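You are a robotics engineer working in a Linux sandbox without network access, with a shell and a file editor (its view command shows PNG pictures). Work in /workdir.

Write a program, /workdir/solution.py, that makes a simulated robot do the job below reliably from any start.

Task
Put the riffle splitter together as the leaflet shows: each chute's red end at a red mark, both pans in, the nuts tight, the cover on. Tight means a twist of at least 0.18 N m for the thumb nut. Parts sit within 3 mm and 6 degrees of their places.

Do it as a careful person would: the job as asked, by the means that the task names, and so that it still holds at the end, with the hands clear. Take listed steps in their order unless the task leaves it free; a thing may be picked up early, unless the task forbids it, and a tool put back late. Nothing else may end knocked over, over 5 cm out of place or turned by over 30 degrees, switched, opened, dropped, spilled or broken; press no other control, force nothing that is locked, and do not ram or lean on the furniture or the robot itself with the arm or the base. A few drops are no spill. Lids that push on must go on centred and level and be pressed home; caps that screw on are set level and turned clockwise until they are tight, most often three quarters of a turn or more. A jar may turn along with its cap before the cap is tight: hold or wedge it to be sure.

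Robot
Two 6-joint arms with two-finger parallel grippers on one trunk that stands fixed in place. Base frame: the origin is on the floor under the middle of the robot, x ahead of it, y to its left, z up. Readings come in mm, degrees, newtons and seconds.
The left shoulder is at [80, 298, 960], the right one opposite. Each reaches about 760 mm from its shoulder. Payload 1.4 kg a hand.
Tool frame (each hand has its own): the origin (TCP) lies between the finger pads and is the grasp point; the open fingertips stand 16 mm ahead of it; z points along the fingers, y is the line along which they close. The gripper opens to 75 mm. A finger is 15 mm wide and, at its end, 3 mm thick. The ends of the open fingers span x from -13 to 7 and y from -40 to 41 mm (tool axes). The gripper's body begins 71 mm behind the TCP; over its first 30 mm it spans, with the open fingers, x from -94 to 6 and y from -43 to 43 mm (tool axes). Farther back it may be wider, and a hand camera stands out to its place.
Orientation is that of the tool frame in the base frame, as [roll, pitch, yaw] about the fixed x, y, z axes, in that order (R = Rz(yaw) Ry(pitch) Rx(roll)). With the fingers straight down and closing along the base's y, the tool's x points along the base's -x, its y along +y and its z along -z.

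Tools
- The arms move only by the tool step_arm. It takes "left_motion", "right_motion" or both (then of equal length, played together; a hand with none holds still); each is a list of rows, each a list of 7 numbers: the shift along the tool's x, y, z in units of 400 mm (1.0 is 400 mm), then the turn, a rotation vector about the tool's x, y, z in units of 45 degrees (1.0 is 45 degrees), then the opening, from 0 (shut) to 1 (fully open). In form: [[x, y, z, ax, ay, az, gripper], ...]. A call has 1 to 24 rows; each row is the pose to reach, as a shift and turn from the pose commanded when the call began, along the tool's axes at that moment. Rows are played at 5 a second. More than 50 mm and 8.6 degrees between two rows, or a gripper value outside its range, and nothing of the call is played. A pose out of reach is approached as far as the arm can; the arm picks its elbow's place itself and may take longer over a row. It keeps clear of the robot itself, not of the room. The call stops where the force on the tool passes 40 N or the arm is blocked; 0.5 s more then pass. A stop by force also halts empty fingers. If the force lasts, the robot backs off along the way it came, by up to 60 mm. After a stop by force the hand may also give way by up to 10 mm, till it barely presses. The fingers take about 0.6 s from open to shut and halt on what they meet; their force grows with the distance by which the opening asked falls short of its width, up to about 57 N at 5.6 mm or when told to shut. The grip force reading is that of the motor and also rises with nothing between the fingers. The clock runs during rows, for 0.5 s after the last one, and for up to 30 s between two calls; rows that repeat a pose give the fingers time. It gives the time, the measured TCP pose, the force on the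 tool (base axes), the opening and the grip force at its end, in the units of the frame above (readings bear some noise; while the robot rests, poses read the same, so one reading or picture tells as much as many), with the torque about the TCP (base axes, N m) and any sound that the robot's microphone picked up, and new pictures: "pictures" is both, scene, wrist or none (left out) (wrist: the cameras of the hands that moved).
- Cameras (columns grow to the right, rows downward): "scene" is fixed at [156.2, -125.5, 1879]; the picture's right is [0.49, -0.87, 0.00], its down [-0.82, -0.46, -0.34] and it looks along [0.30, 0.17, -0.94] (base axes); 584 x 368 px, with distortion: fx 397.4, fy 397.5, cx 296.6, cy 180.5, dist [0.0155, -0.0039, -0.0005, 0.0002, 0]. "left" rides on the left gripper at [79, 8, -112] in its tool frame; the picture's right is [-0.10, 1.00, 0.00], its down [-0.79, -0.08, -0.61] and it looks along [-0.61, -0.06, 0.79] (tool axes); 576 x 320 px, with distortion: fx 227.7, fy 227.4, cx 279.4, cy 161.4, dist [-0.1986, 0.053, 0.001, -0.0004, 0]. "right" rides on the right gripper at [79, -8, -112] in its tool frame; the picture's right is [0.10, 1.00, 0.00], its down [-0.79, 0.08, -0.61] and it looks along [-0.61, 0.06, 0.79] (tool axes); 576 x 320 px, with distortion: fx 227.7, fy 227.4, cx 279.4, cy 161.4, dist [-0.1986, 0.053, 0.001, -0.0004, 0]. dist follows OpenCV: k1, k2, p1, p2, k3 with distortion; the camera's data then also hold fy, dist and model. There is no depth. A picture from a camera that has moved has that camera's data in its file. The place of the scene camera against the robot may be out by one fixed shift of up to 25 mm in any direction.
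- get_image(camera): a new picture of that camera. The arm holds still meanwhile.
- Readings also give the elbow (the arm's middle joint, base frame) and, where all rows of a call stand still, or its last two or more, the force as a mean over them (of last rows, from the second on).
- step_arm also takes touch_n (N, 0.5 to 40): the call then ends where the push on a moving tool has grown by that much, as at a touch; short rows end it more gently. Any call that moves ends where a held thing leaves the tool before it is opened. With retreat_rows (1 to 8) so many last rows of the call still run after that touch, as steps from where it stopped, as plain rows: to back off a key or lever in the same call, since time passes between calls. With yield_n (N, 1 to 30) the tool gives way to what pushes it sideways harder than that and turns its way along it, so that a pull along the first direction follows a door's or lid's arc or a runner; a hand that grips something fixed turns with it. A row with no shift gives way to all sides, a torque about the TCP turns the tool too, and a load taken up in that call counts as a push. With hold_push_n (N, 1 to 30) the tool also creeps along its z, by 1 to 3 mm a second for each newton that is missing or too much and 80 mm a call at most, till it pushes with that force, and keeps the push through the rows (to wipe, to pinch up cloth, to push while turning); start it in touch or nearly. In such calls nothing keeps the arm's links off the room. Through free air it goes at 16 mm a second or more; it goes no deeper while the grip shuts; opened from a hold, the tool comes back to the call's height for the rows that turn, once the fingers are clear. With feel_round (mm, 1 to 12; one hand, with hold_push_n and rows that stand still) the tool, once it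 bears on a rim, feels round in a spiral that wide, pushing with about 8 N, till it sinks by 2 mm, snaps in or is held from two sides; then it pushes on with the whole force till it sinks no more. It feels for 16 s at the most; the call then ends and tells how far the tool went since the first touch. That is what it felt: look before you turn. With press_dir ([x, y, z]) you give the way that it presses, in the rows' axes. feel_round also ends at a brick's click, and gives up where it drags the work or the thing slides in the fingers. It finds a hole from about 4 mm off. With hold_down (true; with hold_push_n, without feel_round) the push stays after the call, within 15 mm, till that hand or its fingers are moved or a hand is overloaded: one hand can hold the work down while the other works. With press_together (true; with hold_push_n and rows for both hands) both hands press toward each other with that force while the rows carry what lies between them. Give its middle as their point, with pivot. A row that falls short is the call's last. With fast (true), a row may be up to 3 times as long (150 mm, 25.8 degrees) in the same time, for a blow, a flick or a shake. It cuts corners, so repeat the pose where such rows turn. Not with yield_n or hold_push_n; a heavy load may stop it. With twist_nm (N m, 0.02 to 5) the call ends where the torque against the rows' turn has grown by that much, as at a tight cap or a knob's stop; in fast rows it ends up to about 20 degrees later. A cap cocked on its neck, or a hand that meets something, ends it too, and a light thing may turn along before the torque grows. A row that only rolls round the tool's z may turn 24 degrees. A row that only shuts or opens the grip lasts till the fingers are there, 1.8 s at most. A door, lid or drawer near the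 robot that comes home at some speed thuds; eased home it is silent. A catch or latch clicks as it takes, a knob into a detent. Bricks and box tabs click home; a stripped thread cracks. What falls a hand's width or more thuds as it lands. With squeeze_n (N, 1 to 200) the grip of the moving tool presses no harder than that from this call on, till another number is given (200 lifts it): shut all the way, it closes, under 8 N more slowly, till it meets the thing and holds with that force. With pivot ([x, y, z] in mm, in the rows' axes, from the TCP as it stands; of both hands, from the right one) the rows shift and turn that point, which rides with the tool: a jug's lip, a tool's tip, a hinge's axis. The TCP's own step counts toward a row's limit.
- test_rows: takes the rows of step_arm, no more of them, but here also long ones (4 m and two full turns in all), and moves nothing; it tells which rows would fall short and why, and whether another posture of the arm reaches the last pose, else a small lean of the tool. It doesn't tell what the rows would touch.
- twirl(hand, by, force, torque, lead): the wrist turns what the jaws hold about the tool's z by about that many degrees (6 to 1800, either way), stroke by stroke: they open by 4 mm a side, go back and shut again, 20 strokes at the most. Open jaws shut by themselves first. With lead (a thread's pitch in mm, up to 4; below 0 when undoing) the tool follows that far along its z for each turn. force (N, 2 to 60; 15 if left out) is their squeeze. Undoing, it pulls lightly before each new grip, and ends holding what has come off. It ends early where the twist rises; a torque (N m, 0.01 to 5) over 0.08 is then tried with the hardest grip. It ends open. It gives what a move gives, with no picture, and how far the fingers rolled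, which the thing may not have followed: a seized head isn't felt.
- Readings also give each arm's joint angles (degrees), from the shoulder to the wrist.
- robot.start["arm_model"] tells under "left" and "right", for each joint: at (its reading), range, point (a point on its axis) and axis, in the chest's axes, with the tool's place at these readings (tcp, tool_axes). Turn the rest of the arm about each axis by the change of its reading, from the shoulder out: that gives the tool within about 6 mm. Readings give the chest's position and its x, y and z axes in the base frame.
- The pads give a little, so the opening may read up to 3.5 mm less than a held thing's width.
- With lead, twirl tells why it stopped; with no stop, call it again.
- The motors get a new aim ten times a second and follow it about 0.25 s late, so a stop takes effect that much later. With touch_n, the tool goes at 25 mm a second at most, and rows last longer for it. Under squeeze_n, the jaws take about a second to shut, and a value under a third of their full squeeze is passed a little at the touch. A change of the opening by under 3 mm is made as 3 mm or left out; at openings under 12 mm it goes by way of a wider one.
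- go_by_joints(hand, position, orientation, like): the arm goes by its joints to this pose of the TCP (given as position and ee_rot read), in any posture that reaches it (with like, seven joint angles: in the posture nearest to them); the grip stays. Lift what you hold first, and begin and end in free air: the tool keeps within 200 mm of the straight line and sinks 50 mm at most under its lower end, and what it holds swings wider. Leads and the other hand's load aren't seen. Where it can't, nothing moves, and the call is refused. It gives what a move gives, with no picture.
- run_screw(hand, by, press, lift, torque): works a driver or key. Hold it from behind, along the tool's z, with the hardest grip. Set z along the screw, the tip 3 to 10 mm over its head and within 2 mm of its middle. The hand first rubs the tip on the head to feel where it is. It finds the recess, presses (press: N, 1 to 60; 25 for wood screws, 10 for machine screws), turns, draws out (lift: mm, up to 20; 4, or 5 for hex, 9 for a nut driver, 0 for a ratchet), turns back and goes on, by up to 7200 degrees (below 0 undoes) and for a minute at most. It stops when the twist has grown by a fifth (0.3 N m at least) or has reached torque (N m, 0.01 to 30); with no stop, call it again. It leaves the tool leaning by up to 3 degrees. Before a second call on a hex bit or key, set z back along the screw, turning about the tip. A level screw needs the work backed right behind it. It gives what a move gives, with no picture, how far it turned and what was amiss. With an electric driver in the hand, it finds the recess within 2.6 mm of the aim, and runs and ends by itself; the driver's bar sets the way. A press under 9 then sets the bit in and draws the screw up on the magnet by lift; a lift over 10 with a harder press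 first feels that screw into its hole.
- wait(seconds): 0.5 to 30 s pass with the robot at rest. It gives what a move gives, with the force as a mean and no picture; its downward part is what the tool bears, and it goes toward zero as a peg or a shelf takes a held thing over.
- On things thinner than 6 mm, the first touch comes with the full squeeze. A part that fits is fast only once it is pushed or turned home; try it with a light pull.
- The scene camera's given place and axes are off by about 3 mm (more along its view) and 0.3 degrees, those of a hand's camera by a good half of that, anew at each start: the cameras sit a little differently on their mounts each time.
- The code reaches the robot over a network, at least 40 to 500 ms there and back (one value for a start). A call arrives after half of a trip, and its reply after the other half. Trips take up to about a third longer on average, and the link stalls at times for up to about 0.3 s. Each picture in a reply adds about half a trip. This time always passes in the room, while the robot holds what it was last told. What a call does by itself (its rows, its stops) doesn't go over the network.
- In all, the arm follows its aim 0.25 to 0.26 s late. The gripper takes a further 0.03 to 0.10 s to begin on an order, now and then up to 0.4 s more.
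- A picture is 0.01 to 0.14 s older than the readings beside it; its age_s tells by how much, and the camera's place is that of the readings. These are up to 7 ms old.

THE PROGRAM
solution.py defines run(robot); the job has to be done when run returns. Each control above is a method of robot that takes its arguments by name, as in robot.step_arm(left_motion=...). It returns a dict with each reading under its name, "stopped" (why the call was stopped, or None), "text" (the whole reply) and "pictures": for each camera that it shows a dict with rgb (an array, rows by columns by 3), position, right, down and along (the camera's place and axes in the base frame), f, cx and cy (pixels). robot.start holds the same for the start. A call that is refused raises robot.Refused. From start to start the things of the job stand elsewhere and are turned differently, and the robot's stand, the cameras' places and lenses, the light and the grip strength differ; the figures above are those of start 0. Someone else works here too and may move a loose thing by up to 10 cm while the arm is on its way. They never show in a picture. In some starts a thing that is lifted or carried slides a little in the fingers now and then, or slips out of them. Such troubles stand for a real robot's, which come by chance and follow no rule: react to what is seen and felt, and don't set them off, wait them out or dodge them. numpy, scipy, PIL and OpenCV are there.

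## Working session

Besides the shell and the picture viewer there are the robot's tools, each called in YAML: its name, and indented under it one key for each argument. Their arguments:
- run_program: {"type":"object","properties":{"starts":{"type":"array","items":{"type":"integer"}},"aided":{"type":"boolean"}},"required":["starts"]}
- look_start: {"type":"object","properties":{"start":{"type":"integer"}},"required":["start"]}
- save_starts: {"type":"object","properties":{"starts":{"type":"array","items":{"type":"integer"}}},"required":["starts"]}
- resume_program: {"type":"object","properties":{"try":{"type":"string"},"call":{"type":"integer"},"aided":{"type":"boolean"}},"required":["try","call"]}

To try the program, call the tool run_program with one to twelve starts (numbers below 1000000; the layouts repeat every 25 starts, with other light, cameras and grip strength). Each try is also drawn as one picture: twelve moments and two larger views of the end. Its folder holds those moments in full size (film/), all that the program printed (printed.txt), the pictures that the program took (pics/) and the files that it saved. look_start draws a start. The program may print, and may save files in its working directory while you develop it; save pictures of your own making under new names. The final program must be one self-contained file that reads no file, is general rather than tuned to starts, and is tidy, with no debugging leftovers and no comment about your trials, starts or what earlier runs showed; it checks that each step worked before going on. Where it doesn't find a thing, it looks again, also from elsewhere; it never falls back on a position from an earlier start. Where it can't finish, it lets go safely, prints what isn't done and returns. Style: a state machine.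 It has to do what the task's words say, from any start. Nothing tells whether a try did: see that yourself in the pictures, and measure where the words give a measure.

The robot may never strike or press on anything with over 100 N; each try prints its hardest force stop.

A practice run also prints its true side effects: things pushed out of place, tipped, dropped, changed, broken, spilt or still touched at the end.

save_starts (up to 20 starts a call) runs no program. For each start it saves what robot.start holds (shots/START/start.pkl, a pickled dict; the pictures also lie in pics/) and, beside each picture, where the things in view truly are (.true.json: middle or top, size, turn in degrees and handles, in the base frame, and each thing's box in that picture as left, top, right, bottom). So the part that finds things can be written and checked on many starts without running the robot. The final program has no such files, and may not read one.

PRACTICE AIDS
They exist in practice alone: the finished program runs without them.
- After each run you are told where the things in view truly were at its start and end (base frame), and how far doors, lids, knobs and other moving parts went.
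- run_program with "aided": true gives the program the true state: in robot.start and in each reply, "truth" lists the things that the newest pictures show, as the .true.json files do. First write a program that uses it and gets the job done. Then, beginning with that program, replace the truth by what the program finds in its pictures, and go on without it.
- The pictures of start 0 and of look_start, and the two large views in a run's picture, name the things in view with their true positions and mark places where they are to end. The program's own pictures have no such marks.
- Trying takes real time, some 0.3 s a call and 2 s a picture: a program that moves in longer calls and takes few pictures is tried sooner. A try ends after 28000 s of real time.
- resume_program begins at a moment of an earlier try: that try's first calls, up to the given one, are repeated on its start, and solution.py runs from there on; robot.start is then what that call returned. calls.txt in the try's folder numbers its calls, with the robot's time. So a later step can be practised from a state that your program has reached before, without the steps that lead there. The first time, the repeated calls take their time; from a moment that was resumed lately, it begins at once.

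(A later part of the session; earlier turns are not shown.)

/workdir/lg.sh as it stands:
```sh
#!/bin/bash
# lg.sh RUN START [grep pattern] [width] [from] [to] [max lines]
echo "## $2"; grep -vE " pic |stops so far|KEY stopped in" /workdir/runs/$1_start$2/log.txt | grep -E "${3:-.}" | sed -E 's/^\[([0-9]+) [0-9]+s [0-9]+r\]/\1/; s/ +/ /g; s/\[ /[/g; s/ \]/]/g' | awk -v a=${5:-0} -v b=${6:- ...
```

```bash
cd /workdir && cat src/f_belief.py src/c_parts.py
```

```text
# ---------------------------------------------------------------- what is known, and how well
# One Kalman filter holds the bench's height, each arm's hidden errors and the pose of each part.
# Its coordinates are those of the base frame, but with z = 0 on the bench top.

BENCH_HEIGHT = 740.0                  # first guess
OFFSETS, DRIFT, MOUNT = slice(0, 6), slice(6, 12), slice(12, 18)
DRIFT_SIGMA = np.array([.2, .25, .3, .3, .3, .3])
BACKLASH = np.array([.15, .05, .05, .05, .11, .11])
BLOOM = 1.0                           # pixels by which a black outline may seem wider or narrower all round


class Limb:
    """The hidden errors of one arm and its camera."""

    def __init__(self, belief, sign, mount):
        self.belief, self.sign, self.given_mount = belief, sign, mount
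        self.errors = np.zeros(18)
        self.index = belief.grow(spread(*[2.5] * 6, *DRIFT_SIGMA, 1.3, 1.3, 2.8, .2, .2, .2))
        self.q, self.slack = np.zeros(6), np.zeros(6)
        belief.limbs.append(self)

    def read(self, q, heading):
        """Takes in new joint readings, reached in the directions of heading."""
        keep = np.exp(-np.linalg.norm(q - self.q) / 30)
        self.slack = np.clip(self.slack - heading * np.abs(q - self.q), -BACKLASH, BACKLASH)
        self.q = q
        self.errors[DRIFT] *= keep
        self.belief.loosen(self.index[DRIFT], spread(*DRIFT_SIGMA) * (1 - keep ** 2), keep)

    def hidden(self):
        """True joint angles less their readings."""
        return self.errors[OFFSETS] + self.errors[DRIFT] + self.slack

    def mount(self):
        return self.given_mount @ shift(*self.errors[MOUNT][:3]) @ turn(self.errors[MOUNT][3:])

    def where(self, q=None):
        return shift(z=-self.belief.height) @ chain(self.sign, (self.q if q is None else q) + self.hidden())[0]

    def joints(self, pose):
        """The readings at which the tool truly has this pose."""
        return joints_for(self.sign, shift(z=self.belief.height) @ pose) - self.hidden()

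    def placed(self):
        """The tool's pose, and its twist for each entry of the state."""
        T, axes, points = chain(self.sign, self.q + self.hidden())
        rates = np.zeros((6, len(self.belief.cov)))
        rates[2, 0] = -1
        rates[:, self.index[OFFSETS]] = rates[:, self.index[DRIFT]] = twists(axes, points - self.belief.height * EZ)
        return shift(z=-self.belief.height) @ T, rates

    def camera(self):
        T, rates = self.placed()
        T = T @ self.mount()
        rates[:, self.index[MOUNT]] = body_twists(T)
        return T, rates


def image_normals(view, local, points, tangents, outs):
    """Pixels of edge points, their outward normals in the picture, and how squarely each edge is seen."""
    seen = apply(local, points)
    pixels = view.project(seen)
    along = view.project(seen + tangents @ local[:3, :3].T) - pixels
    normals = unit(along[:, ::-1] * [1, -1])
    outward = np.sum((view.project(seen + outs @ local[:3, :3].T) - pixels) * normals, 1)
    return pixels, np.where(outward[:, None] < 0, -normals, normals), np.linalg.norm(along, axis=1) * seen[:, 2] / view.lens[0, 0]


class Part:
    """A part with its pose on its holder: the bench (None), a limb or another part."""
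    masked = True

    def __init__(self, belief, kind, pose, cov, holder=None):
        self.belief, self.kind = belief, kind
        self.shape = SHAPES.get('toppled' if kind == 'chute' and tilt_of(pose) > 45 else kind)
        self.holder, self.pose = holder, pose
        self.index = belief.grow(cov) if cov is not None else None
        self.match = self.shown = 0
        self.seat = self.source = None

    def where(self):
        return self.holder.where() @ self.pose if self.holder else self.pose

    def placed(self):
        T, rates = self.holder.placed() if self.holder else (np.eye(4), np.zeros((6, len(self.belief.cov))))
        T = T @ self.pose
        if self.index is not None:
            rates[:, self.index] = body_twists(T)
        return T, rates

    def put(self, holder, where, cov):
        self.holder, self.pose = holder, inv(holder.where()) @ where if holder else where
        self.belief.loosen(self.index, cov, 0)

    def unsettle(self, cov):
        """Adds doubt that is given at the tool for a held part, and else at the part's middle along the bench's axes."""
        pose = self.where()
        place = self.holder.where() if isinstance(self.holder, Limb) else shift(*apply(pose, self.shape.middle))
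        self.belief.loosen(self.index, about(inv(pose) @ place, cov))

    def edges(self, view, camera):
        """The edge points that the camera sees: their places on the part, normals in the picture and kinds."""
        local = inv(camera) @ self.where()
        eye = inv(local)[:3, 3]
        points, tangents, outs, materials, kinds = self.shape.outline(eye, np.clip(np.linalg.norm(eye) / 40, 3, 9))
        pixels, normals, square = image_normals(view, local, points, tangents, outs)
        keep = (apply(local, points)[:, 2] > 30) & view.open_at(pixels) & (square > 0.2)
        keep &= apply(self.where(), points)[:, 2] > self.shape.foot
        points, pixels, normals, materials, kinds = (a[keep] for a in (points, pixels, normals, materials, kinds))
        if not len(points):
            return points, normals, kinds
        seen = apply(local, points)
        rays = np.vstack([unit(seen), view.rays(pixels + 2.2 * normals), view.rays(pixels - 1.2 * normals)])
        depth, material = (a.reshape(3, -1) for a in self.belief.cast(camera, rays, self.belief.parts))
        far, border = np.linalg.norm(seen, axis=1), kinds < 0
        kinds = np.where(border, np.where(materials == BLACK, DARK, self.shape.border), kinds)
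        plain = (material[1] != materials) & (material[2] == materials) & ((kinds == DARK) | (BLUENESS[material[1]] > 0))
        keep = (depth[0] > far - 3) & (depth[1] > far - 12) & (plain | ~border)
        flip = (kinds == HUE) & (BLUENESS[materials] < BLUENESS[material[1]])
        return points[keep], np.where(flip[:, None], -normals, normals)[keep], kinds[keep]

    def support(self, view, camera):
        """For each colour that the part brings into the picture, the share of its pixels that do show it."""
        seen = apply(inv(camera) @ self.where(), self.shape.skin)
        pixels = view.project(seen[seen[:, 2] > 0.5 * np.linalg.norm(seen, axis=1)]).clip(0, view.size)
        if len(pixels) < len(seen) / 3:
            return {}
        pixels = np.stack(np.meshgrid(*np.linspace(pixels.min(0), pixels.max(0), 44).T), -1)
        shown, area = view.material_at(pixels).ravel(), np.prod(pixels[1, 1] - pixels[0, 0])
        rays, others = view.rays(pixels), [part for part in self.belief.parts if part is not self]
        (behind, plain), (depth, own) = (self.belief.cast(camera, rays, parts) for parts in (others, [self]))
        counts = (depth < behind) & (shown != NOTHING) & (plain != NOTHING) & (COLOUR[own] != COLOUR[plain])
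        chosen = {colour: counts & (COLOUR[own] == colour) for colour in (BLUE, STEEL, RED)}
        return {colour: float(np.mean(COLOUR[shown[these]] == colour)) for colour, these in chosen.items()
                if these.sum() * area > (14 if colour == RED else 60)}


class Fingers(Part):
    """The open fingers' outline, which tells how the camera sits on the hand."""
    masked = False

    def __init__(self, limb, width):
        super().__init__(limb.belief, 'fingers', np.eye(4), None, limb)
        lines = (((6, 2.9, 12), (6, 6.65, -9), 1), ((6, 9.2, -17), (6, 17.9, -38), 1), ((-15.2, 0, 8), (-36.6, 0, -25), -1))
        self.lines = np.array([[(point + width / 2 * EY) * flip, unit(np.subtract(b, a)) * flip, out * EY * flip]
                               for a, b, out in lines for point in np.linspace(a, b, 9) for flip in (1, np.array([1, -1, 1]))])

    def edges(self, view, camera):
        normals = image_normals(view, inv(camera) @ self.where(), *self.lines.transpose(1, 0, 2))[1]
        return self.lines[:, 0], normals, np.full(len(normals), DARK)


class Belief:
    def __init__(self, height):
        self.height, self.cov = height, spread(20)
        self.limbs, self.parts, self.walls, self.unknown = [], [], [], []

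    def grow(self, cov):
        old = len(self.cov)
        self.cov = block_diag(self.cov, cov)
        return np.arange(old, len(self.cov))

    def loosen(self, index, cov, keep=1.0):
        self.cov[index] *= keep
        self.cov[:, index] *= keep
        self.cov[np.ix_(index, index)] += cov

    def add(self, kind, pose, cov):
        self.parts.append(Part(self, kind, pose, cov))
        return self.parts[-1]

    def save(self):
        return (self.height, [limb.errors.copy() for limb in self.limbs], [(part, part.pose) for part in self.parts],
                self.cov.copy())

    def restore(self, saved, change=None):
        self.height, self.cov, self.parts = saved[0], saved[3].copy(), [part for part, _ in saved[2]]
        change = np.zeros(len(self.cov)) if change is None else change
        self.height += change[0]
        for limb, errors in zip(self.limbs, saved[1]):
            limb.errors = errors + change[limb.index]
        for part, pose in saved[2]:
            part.pose = pose @ shift(*change[part.index[:3]]) @ turn(change[part.index[3:]])

    def cast(self, camera, rays, parts):
        """Depth and material along rays of the camera, with these parts on the bench."""
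        down = -rays @ camera[2, :3]
        depth = np.where(down > 0.05, camera[2, 3] / np.maximum(down, 0.05) + 2, np.inf)
        material = np.where(down > 0.05, BENCH, NOTHING)
        for shape, pose in self.walls + [(part.shape, part.where()) for part in parts]:
            local = inv(camera) @ pose
            near = np.flatnonzero(np.linalg.norm(np.cross(rays, apply(local, shape.middle)), axis=1) < shape.radius)
            if len(near):
                d, m = shape.cast(inv(local)[:3, 3], rays[near] @ local[:3, :3])
                front = d < depth[near]
                depth[near[front]], material[near[front]] = d[front], m[front]
        return depth, material

    @staticmethod
    def rows(view, camera, part, points, normals):
        """Where points of a part fall in the picture, and how their shifts along normals depend on the state."""
        pose, rates = part.placed()
        world = apply(pose, points)
        seen = apply(inv(camera[0]), world)
        pull = np.einsum('ni,nij->nj', normals, view.slopes(seen)) @ camera[0][:3, :3].T
        return view.project(seen), np.c_[pull, np.cross(world, pull) * np.radians(1)], rates - camera[1]

    def align(self, view, limb, frame):
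        """Brings the frame's blue roughly onto the blue of a picture, from farther off than its edges would be found."""
        pixels = np.stack(np.meshgrid(*[np.arange(0., size, 4) for size in view.size]), -1)
        blue = cv2.copyMakeBorder(np.float32([0, 1, -1, -1, -1, 0])[view.material_at(pixels)], *[25] * 4, cv2.BORDER_CONSTANT)
        for _ in range(2):
            camera = limb.camera()
            drawn = self.cast(camera[0], view.rays(pixels), [frame])[1].reshape(pixels.shape[:2]) == BLUE
            scores = cv2.matchTemplate(blue, drawn.astype(np.float32), cv2.TM_CCORR)
            miss = 4.0 * (np.array(cv2.minMaxLoc(scores)[3]) - 25)
            _, rows, rates = self.rows(view, camera, frame, np.tile([-30, 0, 20], (2, 1)), np.eye(2))
            rows = rows @ rates
            gain = self.cov @ rows.T @ np.linalg.inv(rows @ self.cov @ rows.T + spread(2, 2))
            self.restore(self.save(), gain @ miss)

    def leap(self, view, limb, parts):
        """Tries a grid of the three changes of state that move the picture most; gives the best and the doubt left."""
        camera, rates, fits = limb.camera(), [], []
        for part in parts:
            points, normals, kinds = part.edges(view, camera[0])
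            if len(points) >= 4:
                pixels, rows, twist = self.rows(view, camera, part, points, normals)
                rates.append(rows @ twist)
                fits.append(view.responses(pixels, normals, kinds, 22, part.masked)[1])
        if sum(map(len, rates)) < 12:
            return np.zeros(len(self.cov)), self.cov
        rates, fits = np.vstack(rates), gaussian_filter1d(np.sqrt(np.vstack(fits).clip(0, 0.4)), 1.5, axis=1)
        power, patterns = (a[..., -3:] for a in np.linalg.eigh(rates @ self.cov @ rates.T))
        ways = self.cov @ rates.T @ patterns / np.sqrt(power)
        moves = rates @ ways
        counts = np.clip(np.percentile(np.abs(moves), 85, axis=0) * 3.6, 1, 14).astype(int)
        grid = corners_of(*[np.linspace(-4, 4, 2 * count + 1) for count in counts])
        at = (2 * grid @ moves.T + fits.shape[1] / 2).astype(int).clip(0, fits.shape[1] - 1)
        scores = fits[np.arange(len(fits)), at].sum(1) - 0.05 * np.sqrt(len(fits)) * np.sum(grid ** 2, axis=1)
        return ways @ grid[scores.argmax()], self.cov - ways * (1 - (0.9 / counts) ** 2) @ ways.T

    def observe(self, view, limb, parts, rounds=4):
        """Fits the state to the edges of these parts in one picture; each part notes how well it matched."""
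        saved, prior = self.save(), self.cov.copy()
        change, rough = self.leap(view, limb, parts)
        self.restore(saved, change)
        cov = rough
        for step in range(rounds):
            found, camera = [], limb.camera()
            for part in parts:
                points, normals, kinds = part.edges(view, camera[0])
                part.shown, part.match = len(points), 0.0
                if len(points) < 4:
                    continue
                pixels, rows, rates = self.rows(view, camera, part, points, normals)
                wide, tight = (np.sqrt(np.sum(rows @ (rates @ c @ rates.T) * rows, 1).clip(0)) for c in (rough, cov))
                sigma = np.maximum(np.minimum(wide, 14) * 0.5 ** step, 2 * tight.clip(0.5, 7))
                offset, strength = view.find_edges(pixels, normals, kinds, sigma, part.masked)
                weight = np.clip(strength / 0.25, 0, 1) ** 2 * (strength > 0.06)
                part.match = float(np.mean((strength > 0.08) & (np.abs(offset) < 1.5)))
                found.append((part, points, normals, pixels + offset[:, None] * normals, weight, sigma, kinds == DARK))
            for _ in range(3):
                info, drive, camera = np.zeros_like(prior), np.zeros(len(prior)), limb.camera()
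                for part, points, normals, goals, weight, sigma, dark in found:
                    pixels, rows, rates = self.rows(view, camera, part, points, normals)
                    miss = np.sum((goals - pixels) * normals, 1)
                    w = weight / (1 + (miss / (0.8 * sigma)) ** 2) ** 2 / (1.0 + (0.5 * sigma) ** 2)
                    weighted = rows.T * w - np.outer(rows.T @ (w * dark), w * dark) / (w @ dark + BLOOM ** -2)
                    info += rates.T @ (weighted @ rows) @ rates
                    drive += rates.T @ (weighted @ miss)
                cov = np.linalg.solve(np.eye(len(prior)) + prior @ info, prior)
                change = cov @ (drive + info @ change)
                self.restore(saved, change)
        self.cov = (cov + cov.T) / 2
        FOUND[0] = found  # DEV
        return found  # DEV



# ---------------------------------------------------------------- the parts
# Each part has its origin in the middle of its underside, z up. The frame, the pans, the hopper and
# the cover are long in y; a chute is long in x, with its red end toward +x.

COUNTS = dict(hopper=1, cover=1, pan=2, chute=10, nut=2)
PLATE_TOP, RIM_TOP, SLOT_FLOOR, RAIL_TOP, SHELF_TOP, STUD_TOP = 7.4, 15.5, 62.0, 92.5, 113.3, 131.0
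SLOT_PITCH, BAY_X, STUD_Y = 18.03, 61.2, 128.3
CHUTE_END, PAN_END, PLUG = 26.0, 87.0, (42, 90)   # half lengths, and half sizes of the cover's plug
NUT_SEAT, NUT_LOOSE, COVER_SEAT = 117.4, 123.3, 151.3
FLIP = shift(z=25) @ ry(90) @ rz(180) @ shift(z=-25)    # swaps a chute's open top and its red end, which look much alike


def frame_shape():
    s = Shape()
    s.box((-100, 100), (-142, 142), (6.6, PLATE_TOP), BLUE)
    s.box((-30, 30), (-89.2, 89.2), (SLOT_FLOOR - 1, SLOT_FLOOR), STEEL)
    for k in (1, -1):
        s.box((-29.3, 29.3), (k * 89.2, k * 94.4), (PLATE_TOP, SHELF_TOP), BLUE)
        s.box((-15.9, 15.9), (k * 94.4, k * 142.3), (SHELF_TOP - 7, SHELF_TOP), BLUE)
        s.box((k * 93, k * 97), (-93, 93), (PLATE_TOP, RIM_TOP), BLUE)
        s.box((-93, 93), (k * 89, k * 93), (PLATE_TOP, RIM_TOP), BLUE, False)
        s.rod((0, k * STUD_Y, SHELF_TOP), (0, k * STUD_Y, STUD_TOP), 3.3, STEEL)
        s.rod((0, k * STUD_Y, 8), (0, k * STUD_Y, 107), 5, STEEL, False)
        inner, outer, low = k * 27, k * 29.1, 86.2
        s.box((inner, outer), (-89.2, 89.2), (low, RAIL_TOP), STEEL, False)
        for y in k * SLOT_PITCH * np.arange(4.5, -4, -2):
            for end in (1, -1):
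                s.mark((inner, y + end * 5.8, RAIL_TOP), (outer, y + end * 5.8, RAIL_TOP), end * EY, EZ)
                s.mark((outer, y + end * 5.8, low), (outer, y + end * 5.8, RAIL_TOP), end * EY, k * EX)
            s.mark((inner, y - 4, RAIL_TOP), (inner, y + 4, RAIL_TOP), -k * EX, EZ)
            s.mark((outer, y - 4, low), (outer, y + 4, low), -EZ, k * EX)
    for y in SLOT_PITCH * np.arange(-4, 5):
        s.box((-27, 27), (y - .8, y + .8), (SLOT_FLOOR, 92), STEEL, False)
        s.rim((-24, y, 92), (24, y, 92))
    return s


def chute_shape():
    s = Shape()
    s.box((-25.9, 25.9), (-7.3, 7.3), (0, 50), STEEL, LOWER)
    s.box((18.5, 26), (-5.75, 5.75), (42.5, 50.1), RED, False)
    for k in (1, -1):
        s.rim((-24, k * 6.45, 50), (16, k * 6.45, 50))
        s.mark((19, k * 5.75, 50), (25.5, k * 5.75, 50), k * EY, EZ)
    s.mark((18.5, -4.5, 50), (18.5, 4.5, 50), -EX, EZ)
    s.mark((25.8, -4.5, 50), (25.8, 4.5, 50), EX, EZ)
    s.rim((-25.1, -4.5, 50), (-25.1, 4.5, 50))
    return s


def toppled_shape():
    """A chute that may lie any way up: a plain box, with a red patch on each of the faces that meet at the red corner."""
    s = Shape()
    s.box((-25.5, 25.5), (-7.3, 7.3), (-.5, 50.5), STEEL)
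    s.box((18.2, 25.6), (-5.75, 5.75), (43.2, 50.6), RED, False)
    for T in (SAME, FLIP):
        for a, b, out in (((19, 5.75), (25, 5.75), EY), ((19, -5.75), (25, -5.75), -EY), ((18.2, -4.5), (18.2, 4.5), -EX)):
            s.mark(*apply(T, [(*a, 50.5), (*b, 50.5)]), T[:3, :3] @ out, T[:3, 2])
    return s


def pan_shape():
    s = Shape(border=RIM, foot=RIM_TOP + 3)
    s.tub((29.3, PAN_END), (29.6, PAN_END), (0, 42), 1.2, LOWER)
    s.box((-29.3, 29.3), (-PAN_END, PAN_END), (0, 1), STEEL, False)
    s.rims_round(29, 86.4, 42, RIM)
    return s


def hopper_shape():
    s = Shape()
    s.tub((26.3, 94), (46.1, 94.2), (0, 37.5), 2, LOWER)
    s.tub((46.1, 94.2), (46.1, 94.2), (37.5, 46), 2, False)
    for k in (1, -1):
        s.box((-15.5, 15.5), (k * 94, k * 142), (0, 3.8), STEEL)
    s.rims_round(45.1, 93.2, 46, RIDGE)
    return s


def cover_shape():
    s = Shape()
    s.box((-47, 47), (-95, 95), (9, 9.5), STEEL)
    s.rod((0, 0, 20.4), (0, 0, 33), 12.4, BLACK)
    s.rod((0, 0, 9.5), (0, 0, 20.4), 6, BLACK, False)
    s.box((-PLUG[0], PLUG[0]), (-PLUG[1], PLUG[1]), (0, 9), STEEL, False)
    return s


def nut_shape():
    s = Shape()
    s.rod((0, 0, 6), (0, 0, 16), 13, BLACK)
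    s.rod((0, 0, 0), (0, 0, 6), 7, BLACK, False)
    return s


def leaflet_shape():
    """The leaflet leans back; its origin is the middle of its foot."""
    s = Shape(60)
    s.block([(x, y, z) for z, near in ((0, 0), (280, 101)) for x, y in ((near, -210), (110, -210), (110, 210), (near, 210))],
            STEEL, False)
    return s


SHAPES = dict(frame=frame_shape(), chute=chute_shape(), pan=pan_shape(), hopper=hopper_shape(), cover=cover_shape(),
              nut=nut_shape(), leaflet=leaflet_shape(), toppled=toppled_shape())


def lift(shape, pose):
    """The height of the highest corner of a part's underside."""
    return apply(pose, corners_of(*zip(shape.low[:2], shape.high[:2]), (0,)))[:, 2].max()


def finger_corners(width, side):
    """Corners of a finger's hull in the tool frame."""
    steps = ((16, -3, 3), (-10, -27, 7.6), (-40, -55, 19.6), (-55, -94, 25), (-71, -94, 25))
    return np.array([(x, side * (width / 2 + y), z) for z, back, thick in steps for x in (6, back) for y in (0, thick)])


def finger_shape(side):
    s = Shape(7)
    steps = ((16, -8, 3), (-12.5, -29, 7.3), (-40, -55, 18.7), (-58, -94, 20))
    rings = [[(6.5, 0, z), (back, 0, z), (back, side * thick, z), (6.5, side * thick, z)] for z, back, thick in steps]
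    for lower, upper in zip(rings, rings[1:]):
        s.block(lower + upper, BLACK, False)
    return s


def palm_shape():
    """The gripper's body and the wrist, with some room to spare."""
    s = Shape(14)
    s.box((-97, 8), (-45, 45), (-104, -53), BLACK, False)
    s.rod((-44, 0, -104), (-44, 0, -205), 38, BLACK, False)
    return s


def camera_shape(sign):
    s = Shape(12)
    s.box((69, 105), (9 * sign - 18, 9 * sign + 18), (-140, -102), BLACK, False)
    s.rod((-10, 0, -122), (72, 0, -122), 11, BLACK, False)
    return s


FINGERS = {side: finger_shape(side) for side in (1, -1)}
CAMERAS = {sign: camera_shape(sign) for sign in (1, -1)}
PALM = palm_shape()


def hand_pieces(sign, tool, width):
    return ([(FINGERS[side], tool @ shift(y=side * width / 2)) for side in (1, -1)]
            + [(PALM, tool), (CAMERAS[sign], tool)])
```

```bash
cd /workdir && cat src/k_hands.py src/l_nuts.py
```

```text
# ---------------------------------------------------------------- handling the parts

SLOP = dict(chute=(.3, 1.5, .3), pan=(2, 1.5, 1), hopper=(3, 1.5, 1), nut=(.5, 3, .5), cover=(1, 2, 1.5))   # degrees in the fingers
SWEEPS = ((3.5, 6), (4.5, 8), (3, 5), (5, 9), (4, 7), (6, 9))           # how far to rub, slowly one way and fast the other
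PAN_SWINGS = ((5, 9), (8, 13), (3, 11), (10, 15))                     # how far outward a pan starts, and how far inward it is led
UNLIMITED = 200                                                       # the squeeze that stands for the full one


class Hands(Eyes):
    """Takes parts, sets them down and fits them, watching each through the hand's camera."""

    def confirm(self, arm, part):
        """Makes sure that a part is still where it was seen."""
        part.unsettle(RESTING * 9)
        view = self.look(arm)
        self.refit(part, view, arm, spread(6, 6, .1, .1, .1, 8), DOUBTFUL[part.kind] + 0.05)
        self.review(arm, view)
        strict = part.shown > 60 and not part.holder and self.losses[part.kind] < 3
        if part in self.belief.parts and part.shown > 16 and part.match < DOUBTFUL[part.kind] / (1 if strict else 2):
            self.lose(part, arm)
        if part not in self.belief.parts:
            raise Trouble('the %s is not where it was' % part.kind)
        return view

    def examine(self, chute, least):
        """Looks at a fallen chute from several sides: where its red corner is, and whether its open top or its red end is up."""
        arm = min(self.arms, key=lambda arm: abs(chute.pose[1, 3] - 300 * arm.sign))
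        votes, opened = np.array([0.2, 0, 0, 0]), []
        self.use(arm)
        for yaw, lean in SECOND_LOOKS[:3]:
            arm.travel(arm.viewpoint(apply(chute.pose, chute.shape.middle), yaw * arm.sign, lean, 80), 0, look=True)
            view = self.confirm(arm, chute)
            votes = tell_corner(chute, view, arm.camera()[0], votes)
            upright = min(chute.pose, chute.pose @ FLIP, key=tilt_of)
            if tilt_of(upright) < 20:
                opened += filter(None, [openness(self.belief, view, arm.camera()[0], upright)])
        note('  examined', votes, round(tilt_of(upright)), np.array(opened))  # DEV
        if opened and np.median(opened) > least:
            chute.shape = SHAPES['chute']
        chute.put(None, upright @ FLIP if opened and chute.shape is SHAPES['toppled'] else upright, 0)
        chute.unsettle(TUMBLED / 9)

    def look_at_load(self, arm, watcher=None, slide=1.0):
        """Looks at a held part, which may have slid between the pads."""
        load = arm.load()
        if not arm.gripping():
            raise Trouble('the %s has slipped' % load.kind)
        load.unsettle(spread(slide, .05, slide, *np.multiply(SLOP[load.kind], (1, min(1, 2 * slide), min(1, 2 * slide)))))
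        view = self.look(watcher or arm)
        if not watcher:
            self.refit(load, view, arm, spread(4, .05, 4, .5, 7, .5), max(0.5, DOUBTFUL[load.kind]))
        note('  held', gap(SAME, arm.grip.pose @ load.pose).round(1), load.shown, load.match)  # DEV
        truth(self, load)  # DEV

    def take(self, part, arm, grip):
        guide, seen = Guide(arm, arm, SAME, part, (2, 1.2, 1.5, 1.5, 2.5, 1.5)), part.where()

        def above(height):
            return inv(part.where()) @ shift(z=height) @ part.where() @ grip.pose

        self.use(arm)
        arm.travel(guide.tool(above(HOVER)), grip.opening, look=True)
        self.confirm(arm, part)
        if np.abs(gap(seen, part.where())).max() > 14:
            raise Trouble('the %s has been moved' % part.kind)
        guide.settle(above(HOVER), (14, 14, 18, 9, 9, 9), 2)
        guide.steer(above(20))
        guide.settle(above(20), (5, 3, 5, 4, 5, 4), 2)
        guide.steer(grip.pose, look=True)
        self.look(arm)
        guide.settle(grip.pose, (2.5, 2.5, 2.5, 2.5, 4, 2.5), 3)
        miss = guide.miss(grip.pose)
        arm.grip = grip
        arm.fingers(0, squeeze_n=UNLIMITED)
        note('  take', miss.round(1), 'width', arm.width, part.shown, part.match)  # DEV
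        if not arm.gripping():
            arm.fingers(grip.opening)
            part.unsettle(spread(8, 8, 0, 0, 0, 10))
            raise Trouble('the fingers missed the %s' % part.kind)
        tool = grip.pose @ shift(y=-grip.aside) @ nudge(SAME, -miss * (1, 0, 1, 0, 1, 0))
        part.source, part.seat = part.where(), None
        part.put(arm, arm.where() @ inv(tool), about(tool, spread(1.2, .15, 1.2, *SLOP[part.kind])))
        arm.rise(HOVER, look=True)
        self.look_at_load(arm, slide=0.5)

    def let_go(self, arm, opening, holder, pose, doubt):
        """Opens the fingers and lifts them off; the part is expected at pose on its new holder."""
        part = arm.load()
        arm.fingers(opening)
        part.put(holder, holder.where() @ pose if holder else pose, doubt)
        if holder:
            self.unchecked.append(part)
        arm.rise(HOVER, look=True)

    def set_down(self, move):
        arm, place = move.arm, shift(*move.goal[:3, 3])
        guide = Guide(arm, move.part, inv(move.goal) @ place, Part(self.belief, None, place, None), (2, 2, 1, 1, 1, 2))
        self.use(arm)
        arm.travel(guide.tool(shift(z=HOVER)), look=True)
        self.look_at_load(arm, slide=2)
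        guide.steer(shift(z=9))
        guide.settle(shift(z=6), (4, 4, 4, 2.5, 2.5, 4), 2)
        guide.steer(shift(z=-2.5), free=False)
        note('  down', guide.miss(SAME).round(1))  # DEV
        rest = place @ flat(*guide.where()[:2, 3], 0, yaw_of(guide.where())) @ inv(guide.point)
        self.let_go(arm, move.grip.opening, None, rest, about(guide.point, ON_BENCH))
        self.confirm(arm, move.part)

    def guide_load(self, move, point, tolerance):
        """A guide for that point of the load which is to end at point on the frame."""
        return Guide(move.arm, move.part, inv(move.goal) @ shift(*point), self.frame, tolerance)

    def bring(self, guide, goal):
        """Carries the load to goal over the frame, and looks at both."""
        self.use(guide.arm)
        guide.arm.travel(guide.tool(goal), look=True)
        self.look_at_load(guide.arm, slide=2)
        if self.frame.match < 0.25 < self.frame.shown / 160:
            self.belief.loosen(self.frame.index, spread(15, 15, 0, 0, 0, 4))
            guide.arm.fixed = False
            raise Trouble('the frame is not where it was')

    def fit_chute(self, move):
        """Dips the chute's near corner into the slot, then levels it, and lets it drop the last bit."""
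        slot = move.goal[1, 3]
        guide = self.guide_load(move, (-CHUTE_END, slot, SLOT_FLOOR), (1.3, .4, 1.8, 1, 2, .7))
        gate = -1.5 * np.sign(slot) * (abs(slot) > 4 * SLOT_PITCH)          # a tower stands close by each end slot

        def at(x, y, z, pitch=10):
            return shift(x - CHUTE_END, slot + y, z) @ ry(-pitch)

        self.bring(guide, at(3, gate, 128))
        for _, sweep in SWEEPS:
            if guide.height() > SHELF_TOP - 6:
                guide.settle(at(3, gate, 120), (5, 1.4 if gate else 2.4, 10, 3, 4, 2.5), 4)
                guide.steer(at(3, gate, 99), free=False)
                guide.rub(lambda x, y: at(3, gate + y, SHELF_TOP - 3), (0, sweep), SHELF_TOP - 6, 1)
            if guide.height() < SHELF_TOP - 6:
                guide.settle(at(3, 0, 97), (2.2, .7, 3.5, 1.5, 3, 1), 3)
                guide.steer(at(3, 0, 83), free=False)
                guide.rub(lambda x, y: at(3 + x, y, RAIL_TOP - 3), (3, sweep), RAIL_TOP - 4, 1)
                note('  dip', guide.miss(at(3, 0, 82)).round(1))  # DEV
            if guide.height() < RAIL_TOP - 3:
                guide.steer(at(-3, 0, 82, 8), free=False)
                guide.steer(at(-2, 0, 76, 0), free=False)
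                note('  level', guide.miss(at(-2, 0, 76, 0)).round(1))  # DEV
                if apply(guide.where(), 2 * CHUTE_END * EX)[2] < RAIL_TOP - 5.5:
                    return self.let_go(move.arm, move.grip.width + 9, self.frame, move.goal, spread(1, 1, 3, 2, 2, 1))
            move.arm.glide(guide.tool(at(3, gate, max(guide.height() + 9, 102))), look=True)
            self.look_at_load(move.arm)
        raise Trouble('the chute does not go into its slot')

    def fit_pan(self, move):
        """Rests the pan's front on the bay's outer rim and slides it in against the inner one; then the same with its held end."""
        arm, end, back = move.arm, grip_end(move.goal, move.grip), max(move.along, PAN_BACK)
        guide = self.guide_load(move, move.goal[:3, 3] - end * PAN_END * EY, (1, 1, 1.5, .8, 1.5, .6))

        def at(*station):
            return pan_pose(move.goal, end, *station) @ guide.point

        def highest(y):
            return apply(guide.where(), corners_of((-29, 29), (end * y,), (0,)))[:, 2].max()

        self.bring(guide, at(10, 10, back, 30, 8))
        for out, far in PAN_SWINGS:
            guide.steer(at(out, 4, back + out / 2, 16, 8, 3), look=True)
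            self.look_at_load(arm, slide=0.3)
            guide.settle(at(out, 4, back + out / 2, 14, 8, 3), (3, 4, 4, 2.5, 3, 1.5), 2)
            guide.slide([at(out, 4, back + out / 2, 0, 8, 3), at(-far, 3, back, -1, 8, 3), at(-far / 2, 2, back, -2, 8)], look=True)
            self.look_at_load(arm, slide=0.3)
            note('  front', guide.miss(at(0, 0, back, 0, 8)).round(1), round(highest(0) - PLATE_TOP, 1))  # DEV
            if highest(0) < RIM_TOP - 3:
                break
        else:
            raise Trouble('the pan does not go into its bay')
        y, slope = move.along or -8, pan_slope(move.along)
        for out, far in PAN_SWINGS:
            guide.slide([at(-1, out / 2, y, -1, max(slope + 2, 5)), at(-1, out / 2, y, -1, slope - 0.5, 2), at(-3, -far, y, -1, slope - 0.7, 2),
                         at(-2, -3, y, -2, slope - 0.7), at(0, 0, move.along, -1, slope)], look=True)
            self.look_at_load(arm, slide=0.3)
            note('  rear', guide.miss(at(0, 0, move.along, 0, slope)).round(1), round(highest(0) - PLATE_TOP, 1), round(highest(2 * PAN_END) - PLATE_TOP, 1))  # DEV
            if move.along or highest(2 * PAN_END) < RIM_TOP - 3:
                break
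        rest = pan_pose(move.goal, end, y=end * (guide.where() @ inv(guide.point))[1, 3] if move.along else 0, slope=slope)
        self.let_go(arm, move.grip.width + RELEASE, self.frame, rest, spread(1.5, 2.5, 2, 1.5, 2.5, 1))

    def push_pan(self, pan, goal, end, push):
        """Pushes a pan along its bay with the fingertips until it drops in."""
        arm = push.arm
        guide = Guide(arm, arm, push.tip, self.frame, (.8, .8, 1.5, 3, 3, 3))

        def at(back, up=0):
            return push.place @ shift(0, end * back, up)

        self.use(arm)
        arm.travel(guide.tool(at(end * pan.pose[1, 3] + 12, HOVER)), PUSH_OPENING, look=True)
        self.look(arm)
        guide.steer(at(end * pan.pose[1, 3] + 12, 15))
        guide.settle(at(end * pan.pose[1, 3] + 8), (2, 5, 3, 5, 5, 5), 3)
        self.unchecked.append(pan)
        for along in (40, 10, 0, -1.5, -3, -5):
            if along < end * pan.pose[1, 3] - 1.5:
                arm.glide(guide.tool(at(along)), 3, free=False, look=True)
                reached = min(end * (guide.where()[1, 3] - push.place[1, 3]), end * pan.pose[1, 3])
                pose = pan_pose(goal, end, y=max(reached, -2), slope=pan_slope(reached))
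                pan.put(self.frame, self.frame.where() @ pose, spread(2, 2.5, 1.5, 1, 1, 1.2))
                self.look(arm)
                note('  pushed', along, round(reached, 1), gap(goal, pan.pose).round(1), pan.shown, pan.match)  # DEV
                truth(self, pan)  # DEV
        arm.glide(guide.tool(at(14, 4)))
        arm.rise(HOVER, look=True)

    def thread(self, guide, at, sweep):
        """Lowers a hole of the load over a stud, along at(z, x, y); says whether it is on."""
        guide.steer(at(STUD_TOP + 8), look=True)
        self.look_at_load(guide.arm, slide=0.3)
        guide.settle(at(STUD_TOP + 4), 2 * guide.tolerance, 4)
        guide.steer(at(STUD_TOP - 6), free=False)
        guide.rub(lambda x, y: at(STUD_TOP - 2, x, y), sweep, STUD_TOP - 6)
        guide.steer(at(STUD_TOP - 11), free=False, look=True)
        self.look_at_load(guide.arm, slide=0.3)
        note('  on stud', guide.miss(at(STUD_TOP)).round(1))  # DEV
        return self.on_stud(guide)

    @staticmethod
    def on_stud(guide):
        x, y, z = guide.where()[:3, 3]
        return z < STUD_TOP - 4.3 and np.hypot(x, abs(y) - STUD_Y) < 6

    def fit_hopper(self, move):
        """Threads the near ear onto its stud, then swings the far ear onto the other while the free hand watches."""
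        arm, end = move.arm, grip_end(move.goal, move.grip)
        watcher = next(other for other in self.arms if other is not arm)
        near, far = (self.guide_load(move, (0, k * STUD_Y, SHELF_TOP), tolerance)
                     for k, tolerance in ((end, (.45, .45, 1.5, .6, .8, .6)), (-end, (.6, 1.5, 1.5, .6, .8, .3))))

        def at(z, x=0, y=0, slope=4.5, yaw=0):
            return shift(x, end * STUD_Y + y, z) @ rz(yaw) @ rx(-end * slope)

        def beyond(slope, x=0, y=0):
            return at(119, 0, y, slope, np.degrees(end * x / (2 * STUD_Y))) @ shift(y=-2 * end * STUD_Y)

        self.bring(near, at(150))
        self.look_at(watcher, apply(self.frame.where(), (0, -end * STUD_Y, STUD_TOP)), 40 * end, 24, 70)
        for slow, fast in 2 * SWEEPS:
            if not (self.on_stud(near) or self.thread(near, at, (slow, fast))):
                continue
            for _ in range(3):
                self.look_at_load(arm, watcher, 0.1)
                note('  far ear', far.miss(beyond(4)).round(1))  # DEV
                if np.all(np.abs(far.miss(beyond(4))[[0, 2, 4]]) < (2.5, 6, 2.5)):
                    break
                far.steer(beyond(4), free=False)
            far.steer(beyond(1), free=False)
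            far.rub(lambda y, x: beyond(2, x, y), (slow, 1.6 * fast), STUD_TOP - 7)
            far.steer(beyond(0), free=False)
            self.look_at_load(arm, watcher, 0.1)
            note('  far in', far.miss(beyond(0)).round(1), near.height())  # DEV
            if self.on_stud(far) and self.on_stud(near):
                break
        else:
            raise Trouble('the hopper does not go onto the studs')
        near.steer(at(SHELF_TOP - 2, slope=0), free=False)
        self.let_go(arm, move.grip.width + RELEASE, self.frame, move.goal, spread(1, 1, 3, 1, 2, .5))
        self.look(watcher)

    def fit_nut(self, move):
        """Lowers the nut over its stud until it rests on the thread."""
        guide = self.guide_load(move, move.goal[:3, 3], (.45, .45, 1.5, 1.2, 1.2, 4))

        def at(z, x=0, y=0):
            return shift(x, move.goal[1, 3] + y, z)

        self.bring(guide, at(160))
        if not any(self.thread(guide, at, sweep) for sweep in 2 * SWEEPS):
            raise Trouble('the nut does not go onto its stud')
        self.let_go(move.arm, move.grip.width + RELEASE, self.frame, move.goal, spread(1, 1, 3, 2, 2, .1))

    def fit_cover(self, move):
        """Dips one corner of the cover's plug into the hopper, slides it into the hopper's corner, and levels it."""
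        arm, whole = move.arm, self.guide_load(move, move.goal[:3, 3], (.5, .5, 1.5, .5, .8, .4))
        self.bring(whole, shift(z=COVER_SEAT + HOVER))
        for (i, j), sweep in zip(2 * ((-1, -1), (-1, 1), (1, -1), (1, 1)), SWEEPS):
            corner = self.guide_load(move, (i * PLUG[0], j * PLUG[1], COVER_SEAT), (1.2, 1.2, 1.5, .6, 1, .4))

            def at(out, z, slant):
                return shift(i * (PLUG[0] + out), j * (PLUG[1] + out), COVER_SEAT + z) @ ry(5 * i * slant) @ rx(-2.5 * j * slant)

            corner.steer(at(-5, 17, 1), look=True)
            self.look_at_load(arm, slide=0.3)
            corner.settle(at(-5, 13, 1), (2.5, 2.5, 3, 1.2, 2, .7), 3)
            corner.steer(at(-5, 1, 1), free=False)
            corner.steer(at(7, 1, 1), free=False)
            corner.steer(at(5, -3, 0), free=False)
            note('  corner', corner.miss(at(0, 0, 0)).round(1), whole.height())  # DEV
            whole.rub(lambda x, y: shift(x, y, COVER_SEAT), sweep, COVER_SEAT + 1)
            whole.steer(shift(z=COVER_SEAT - 4), free=False, look=True)
            self.look_at_load(arm, slide=0.3)
            note('  cover', whole.miss(shift(z=COVER_SEAT)).round(1))  # DEV
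            if whole.height() < COVER_SEAT + 2.8 and lift(move.part.shape, whole.where()) < COVER_SEAT + 5.5:
                break
        self.let_go(arm, move.grip.width + RELEASE, self.frame, move.goal, spread(2, 2, 3, 1, 2, 1))


# ---------------------------------------------------------------- tightening a nut

NUT_OPENING = 38.0
LIGHT, FIRM, HARDEST = 18, 45, 60                       # squeezes in N; a light grip slips on a nut that is down
TIGHT, TIGHT_ENOUGH = 0.3, 0.24                         # N m beyond the joints' friction; the task asks for 0.18
PITCH = 1.0


class Wrench:
    """Turns a nut down clockwise, stroke by stroke, and proves it tight."""

    def __init__(self, eyes, nut):
        self.eyes, self.nut, self.stud = eyes, nut, shift(y=np.sign(nut.pose[1, 3]) * STUD_Y)
        self.arm, self.lean, self.yaws = max((self.stroke(arm, lean) for arm in eyes.arms for lean in (10, 18, 25, 32, 40, 47)),
                                             key=lambda way: min(len(way[2]), 11) - way[1] / 100)
        if len(self.yaws) < 4:
            raise Trouble('there is no room to turn the nut')
        self.guide = Guide(self.arm, self.arm, SAME, eyes.frame, (1.5, 1.5, 1.5, 2, 2, 3))
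        note('strokes', self.arm.side, self.lean, self.yaws[0], self.yaws[-1])  # DEV

    def hand(self, z, yaw, lean=None):
        return self.stud @ shift(z=z) @ round_hold(5, yaw, lean or self.lean)

    def stroke(self, arm, lean):
        """The longest run of turns that this arm can make round the nut at this lean."""
        obstacles, best, run = self.eyes.belief.walls + [(part.shape, part.where()) for part in self.eyes.belief.parts
                                                         if part is not self.nut], [], []
        for yaw in range(130, -131, -10):
            pose = self.eyes.frame.where() @ self.hand(NUT_SEAT - 0.6, yaw, lean)
            free = (arm.room(pose) > 5 and arm.room(shift(z=HOVER) @ pose) > 3
                    and clearance(hand_pieces(arm.sign, pose, NUT_OPENING), obstacles, 4) > 3)
            run = run + [yaw] if free else []
            best = max(best, run, key=len)
        return arm, lean, best

    def height(self):
        """Looks how far down the nut is."""
        self.eyes.belief.loosen(self.nut.index, spread(.1, .1, .8, .1, .1, 0))
        self.eyes.look(self.arm)
        if self.nut.match < 0.2:
            raise Trouble('the nut is not on its stud')
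        return self.nut.pose[2, 3]

    def twist(self, z, yaws, squeeze, look=False):
        """One stroke and the way back; gives the twist felt at its end, and whether the fingers kept their hold."""
        arm, options = self.arm, dict(fingers=0, squeeze_n=squeeze) if squeeze else {}
        self.guide.settle(self.hand(z, yaws[0]), (2.5, 2.5, 2.5, 3, 3, 6), 3)
        with suppress(Stopped):
            self.guide.trace([self.hand(z - 1.5, yaw) for yaw in yaws[1:]], free=False, **options)
        moment, miss = arm.reply[arm.side + '_moment'][2], self.guide.miss(self.hand(z, yaws[-1]))
        held = not arm.reply['stopped'] and 23.5 < arm.width < 28 and abs(miss[0]) < 3.5
        note('  twist', squeeze, round(z, 1), moment, arm.width, miss.round(1))  # DEV
        turned = [yaw for yaw in yaws[:-1] if yaw > yaws[-1] + np.linalg.norm(miss[3:])]
        if arm.reply['stopped']:
            with suppress(Stopped):
                arm.fingers(NUT_OPENING)
        self.guide.trace([self.hand(z, yaw) for yaw in turned[::-1] or yaws[:1]], fingers=NUT_OPENING, look=look)
        return moment, held

    def prove(self, z):
        """Short firm strokes; says whether the nut bears their twist."""
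        middle, best = self.yaws[len(self.yaws) // 2], 0.0
        short = np.linspace(middle + 10, middle - 10, 6)
        self.guide.trace([self.hand(z, yaw) for yaw in self.yaws if yaw > middle])
        idle = self.twist(z, short, 0)[0]
        for squeeze in (FIRM, HARDEST, HARDEST, HARDEST):
            moment, held = self.twist(z, short, squeeze)
            best = max(best, moment - idle)
            if best > TIGHT or held and moment - idle < 0.12:
                break
        if best < TIGHT_ENOUGH:
            self.guide.trace([self.hand(z, yaw) for yaw in self.yaws[::-1] if yaw > middle])
        return best >= TIGHT_ENOUGH

    def tighten(self):
        arm, z, span = self.arm, self.nut.pose[2, 3], self.yaws[0] - self.yaws[-1]
        self.eyes.use(arm)
        arm.travel(self.guide.tool(self.hand(z + 25, self.yaws[0])), NUT_OPENING, look=True)
        z, moments, losses = self.height(), [], 0
        self.guide.settle(self.hand(z + 12, self.yaws[0]), (4, 4, 4, 4, 4, 8), 2)
        for count in range(int(10 * 360 / span)):
            look = count % 3 == 2 or z < NUT_SEAT + 1 or losses > 0
            moment, held = self.twist(z, self.yaws, LIGHT, look)
            moments.append(moment)
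            z, losses = self.height() if look else z - PITCH * span / 360, 0 if held else losses + 1
            resisting = not held or moment > np.percentile(moments, 30) + 0.07
            if (z < NUT_SEAT + (2 if resisting else 0) or losses > 2) and self.prove(z):
                return arm.rise(HOVER, look=True)
            if losses > 4:
                break
        raise Trouble('the nut does not get tight')
```

```bash
cd /workdir && cat sol_drop2.py; cat sol_dev.py; grep -nE " pic " runs/025_start402/log.txt | sed -n 15,40p | cut -c1-120; ./lg.sh 025 402 "==|LOST|found|TROUBLE|GONE|doubt|DROP|missing" 130 50 100 60
```

```text
exec(open('/workdir/dev.py').read()); exec(open('/workdir/devlog.py').read())
PLAN=['nut','hopper','nut','cover','chute','pan','nut','chute','nut']
rng=np.random.default_rng(which_start()); LAST={}; SEEN={}
old_snap=snap
def snap(B,view,limb,found,tag=''):
    old_snap(B,view,limb,found,tag)
    t=ROB[0].truth; t=t['things'] if isinstance(t,dict) else t
    SEEN['t']=t or []
def report(self):
    if not LAST: return
    kind,xy=LAST['kind'],LAST['xy']
    tr=sorted(((x['centre'],x['yaw'],x['tilt']) for x in SEEN['t'] if KIND.get(x['name'])==kind),key=lambda x:np.hypot(*(np.array(x[0][:2])-xy)))[:1]
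    mine=sorted(self.parts(kind),key=lambda p:np.hypot(*(p.where()[:2,3]-xy)))[:1]
    note('RESULT',kind,'h',LAST['h'],'from',xy.round(),'true',tr,'mine',[(apply(p.where(),p.shape.middle).round(),round(tilt_of(p.where())),round(p.match,2)) for p in mine],'missing',self.missing())
    LAST.clear()
def do_choose(self):
    self.move=None
    for arm in self.arms:
        if arm.load(): self.move=self.planner().put_away(arm.load()); return State.SET_DOWN
    if self.tumbled(): return State.EXAMINE
    report(self)
    for p in self.parts('chute'):
        if p.shape is SHAPES['toppled'] and not p.holder and self.failures['up',p]<5:
            self.failures['up',p]+=1; self.move=self.planner().toward_upright(p); note('UPRIGHT',self.move and (round(self.move.cost,1),round(tilt_of(self.move.goal))))
            if self.move: return State.TAKE
    for k in self.missing(): COUNTS[k]=len(self.parts(k))
    while PLAN:
        kind=PLAN.pop(0); P=self.planner(); opts=[]
        for part in self.parts(kind):
            for cost,arm,i in P.takes(part)[:12]:
                g=GRIPS[kind][i]; opts.append((cost+P.take_cost(arm,part,g)+rng.uniform(0,1.5)+(0 if g.fitting else 2),part,arm,g))
        opts=[o for o in opts if o[0]<np.inf]
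        if not opts: note('NOGRIP',kind); continue
        _,part,arm,g=min(opts,key=lambda o:o[0])
        self.take(part,arm,g); h=int(rng.choice([36,36,60,90,105]))
        if h>36: arm.rise(h-36)
        LAST.update(kind=kind,xy=part.where()[:2,3],h=round(part.where()[2,3]))
        arm.fingers(arm.width+12); self.lose(part,arm); arm.rise(HOVER)
        return State.SEARCH
    raise Capped
Job.do_choose=do_choose
def run(robot):
    robot=ROB[0]=Logged(robot); J=Job(robot); robot.cap=230
    try: J.run()
    except Capped: note('CAPPED'); print('capped at',robot.n)
    except Exception:
        import traceback; note('CRASH',traceback.format_exc()); print('CRASH')
exec(open('/workdir/dev.py').read()); exec(open('/workdir/devlog.py').read())
def run(robot):
    robot=ROB[0]=Logged(robot); J=Job(robot)
    try: J.run()
    except Capped: note('CAPPED'); print('capped at',robot.n)
    except Exception:
        import traceback; note('CRASH',traceback.format_exc()); print('CRASH')
    dump_state(J)
72:[24 86s 120r] pic 15 look_at_load fr:10/1.00 nu:17/1.00 nu:23/0.91 co:58/0.00
77:[28 94s 132r] pic 16 look_at fr:31/0.97 nu:18/1.00 co:48/0.00
87:[29 97s 137r] pic 17 confirm fr:141/0.91 ho:201/0.63 pa:10/1.00 co:23/0.78
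88:[31 104s 143r] pic 18 take fr:109/0.83 ho:164/0.79 co:16/0.94
90:[33 107s 149r] pic 19 look_at_load fr:146/0.93 ho:151/0.81 pa:12/1.00 co:14/0.93
95:[36 114s 157r] pic 20 look_at fr:205/0.80 pa:27/0.96 pa:4/0.50 co:29/0.69
101:[37 118s 163r] pic 21 confirm nu:20/1.00 co:85/0.95 nu:31/0.77
102:[39 124s 169r] pic 22 take nu:15/0.87 co:61/0.92 nu:34/0.91
104:[43 131s 179r] pic 23 look_at_load nu:20/0.95 co:91/0.92 nu:15/1.00
109:[46 138s 187r] pic 24 look_at fr:28/0.93 nu:18/1.00 co:72/0.92
115:[47 140s 191r] pic 25 confirm fr:15/1.00 nu:16/0.75 co:147/0.98 nu:22/0.82
116:[49 146s 197r] pic 26 take fr:9/1.00 nu:14/0.93 co:108/0.98 nu:21/0.90
118:[53 154s 206r] pic 27 look_at_load fr:12/1.00 co:96/0.96
123:[57 162s 215r] pic 28 look_at fr:39/0.97 nu:16/1.00
129:[59 169s 224r] pic 29 confirm fr:19/1.00 ch:40/0.65 ch:46/0.70 ch:61/0.48 ch:39/0.64 ch:49/0.37 ch:19/0.68 ch:56/0.4
131:[61 176s 230r] pic 30 take fr:11/1.00 ch:32/0.88 ch:47/0.70 ch:71/0.52 ch:52/0.67 ch:56/0.38 ch:65/0.52 ch:22/0.86 p
133:[63 180s 236r] pic 31 look_at_load fr:18/1.00 ch:42/0.71 ch:46/0.70 ch:63/0.56 ch:40/0.65 ch:37/0.51 ch:56/0.46 ch:4
138:[67 188s 246r] pic 32 look_at fr:102/0.91 ch:35/0.71 nu:10/0.30 ch:37/0.68 ch:46/0.59 ch:34/0.62 ch:46/0.61 ch:25/0.
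148:[68 193s 251r] pic 33 confirm fr:202/0.86 ch:36/0.69 ch:37/0.73 ch:35/0.60 ch:15/0.53 ch:12/0.17 ch:30/0.60 pa:29/1.
155:[69 197s 257r] pic 34 look_at fr:231/0.96 nu:16/1.00 pa:33/0.58 pa:5/1.00 ho:119/0.61 nu:16/1.00 co:64/0.81
169:[70 204s 267r] pic 35 look_at pa:75/0.96 pa:25/0.88
172:[71 209s 274r] pic 36 look_at fr:129/0.92 ch:36/0.75 ch:7/0.71 pa:35/0.97 pa:37/0.95 ch:31/0.61 ho:127/0.57 co:16/0.
181:[72 216s 283r] pic 37 look_at fr:224/0.83 ch:35/0.69 nu:16/0.75 ch:38/0.61 ch:35/0.63 ch:41/0.61 ch:39/0.56 ch:29/0.
196:[73 221s 291r] pic 38 look_at fr:217/0.94 ch:30/0.70 nu:14/0.57 pa:62/1.00 pa:45/0.91 ho:67/0.52 nu:16/1.00 co:34/0.
197:[74 226s 296r] pic 39 look_at fr:9/1.00 ch:33/0.61 ch:46/0.61 pa:47/0.94 pa:70/0.94 ch:26/0.42
200:[75 229s 300r] pic 40 look_at fr:47/0.98 ch:39/0.72 ch:40/0.55 ch:39/0.59 ch:18/0.78 ch:40/0.60 ch:37/0.81 pa:13/1.0
## 402
55 LOST cover [587.05 -445.23 58.93]
56 == SEARCH
57 found cover [589. -446. -0.] 0 0
57 missing []
57 == CHOOSE
57 RESULT cover h 61 from [589. -446.] true [([587.0, -451.0, 756.0], -91.0, 0)] mine [(array([589., -446., 16.]), 0, 0.97)] missi
59 doubt chute [380.65 174.33] 19 0.68 0.93
65 LOST chute [406.41 352.84 55.98]
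66 == SEARCH
67 found chute [388. 67. 26.] 97 90
67 missing []
67 == CHOOSE
67 == EXAMINE
68 doubt chute [387.85 69.37] 42 0.1 0.04
68 GONE
68 TROUBLE the chute is not where it was
68 == RECOVER
68 == SEARCH
77 found chute [353. 159. 26.] -9 90
77 missing []
77 == CHOOSE
77 == EXAMINE
78 doubt chute [394.89 138.14] 23 0.17 1.0
79 doubt chute [354.13 158.96] 17 0.59 0.3
79 GONE
79 TROUBLE the chute is not where it was
79 == RECOVER
79 == SEARCH
98 missing ['chute']
98 == CHOOSE
98 RESULT chute h 57 from [407. 353.] true [([420.0, 313.0, 747.0], 147.0, 90)] mine [(array([338., 348., 25.]), 0, 0.0)] missing 
```

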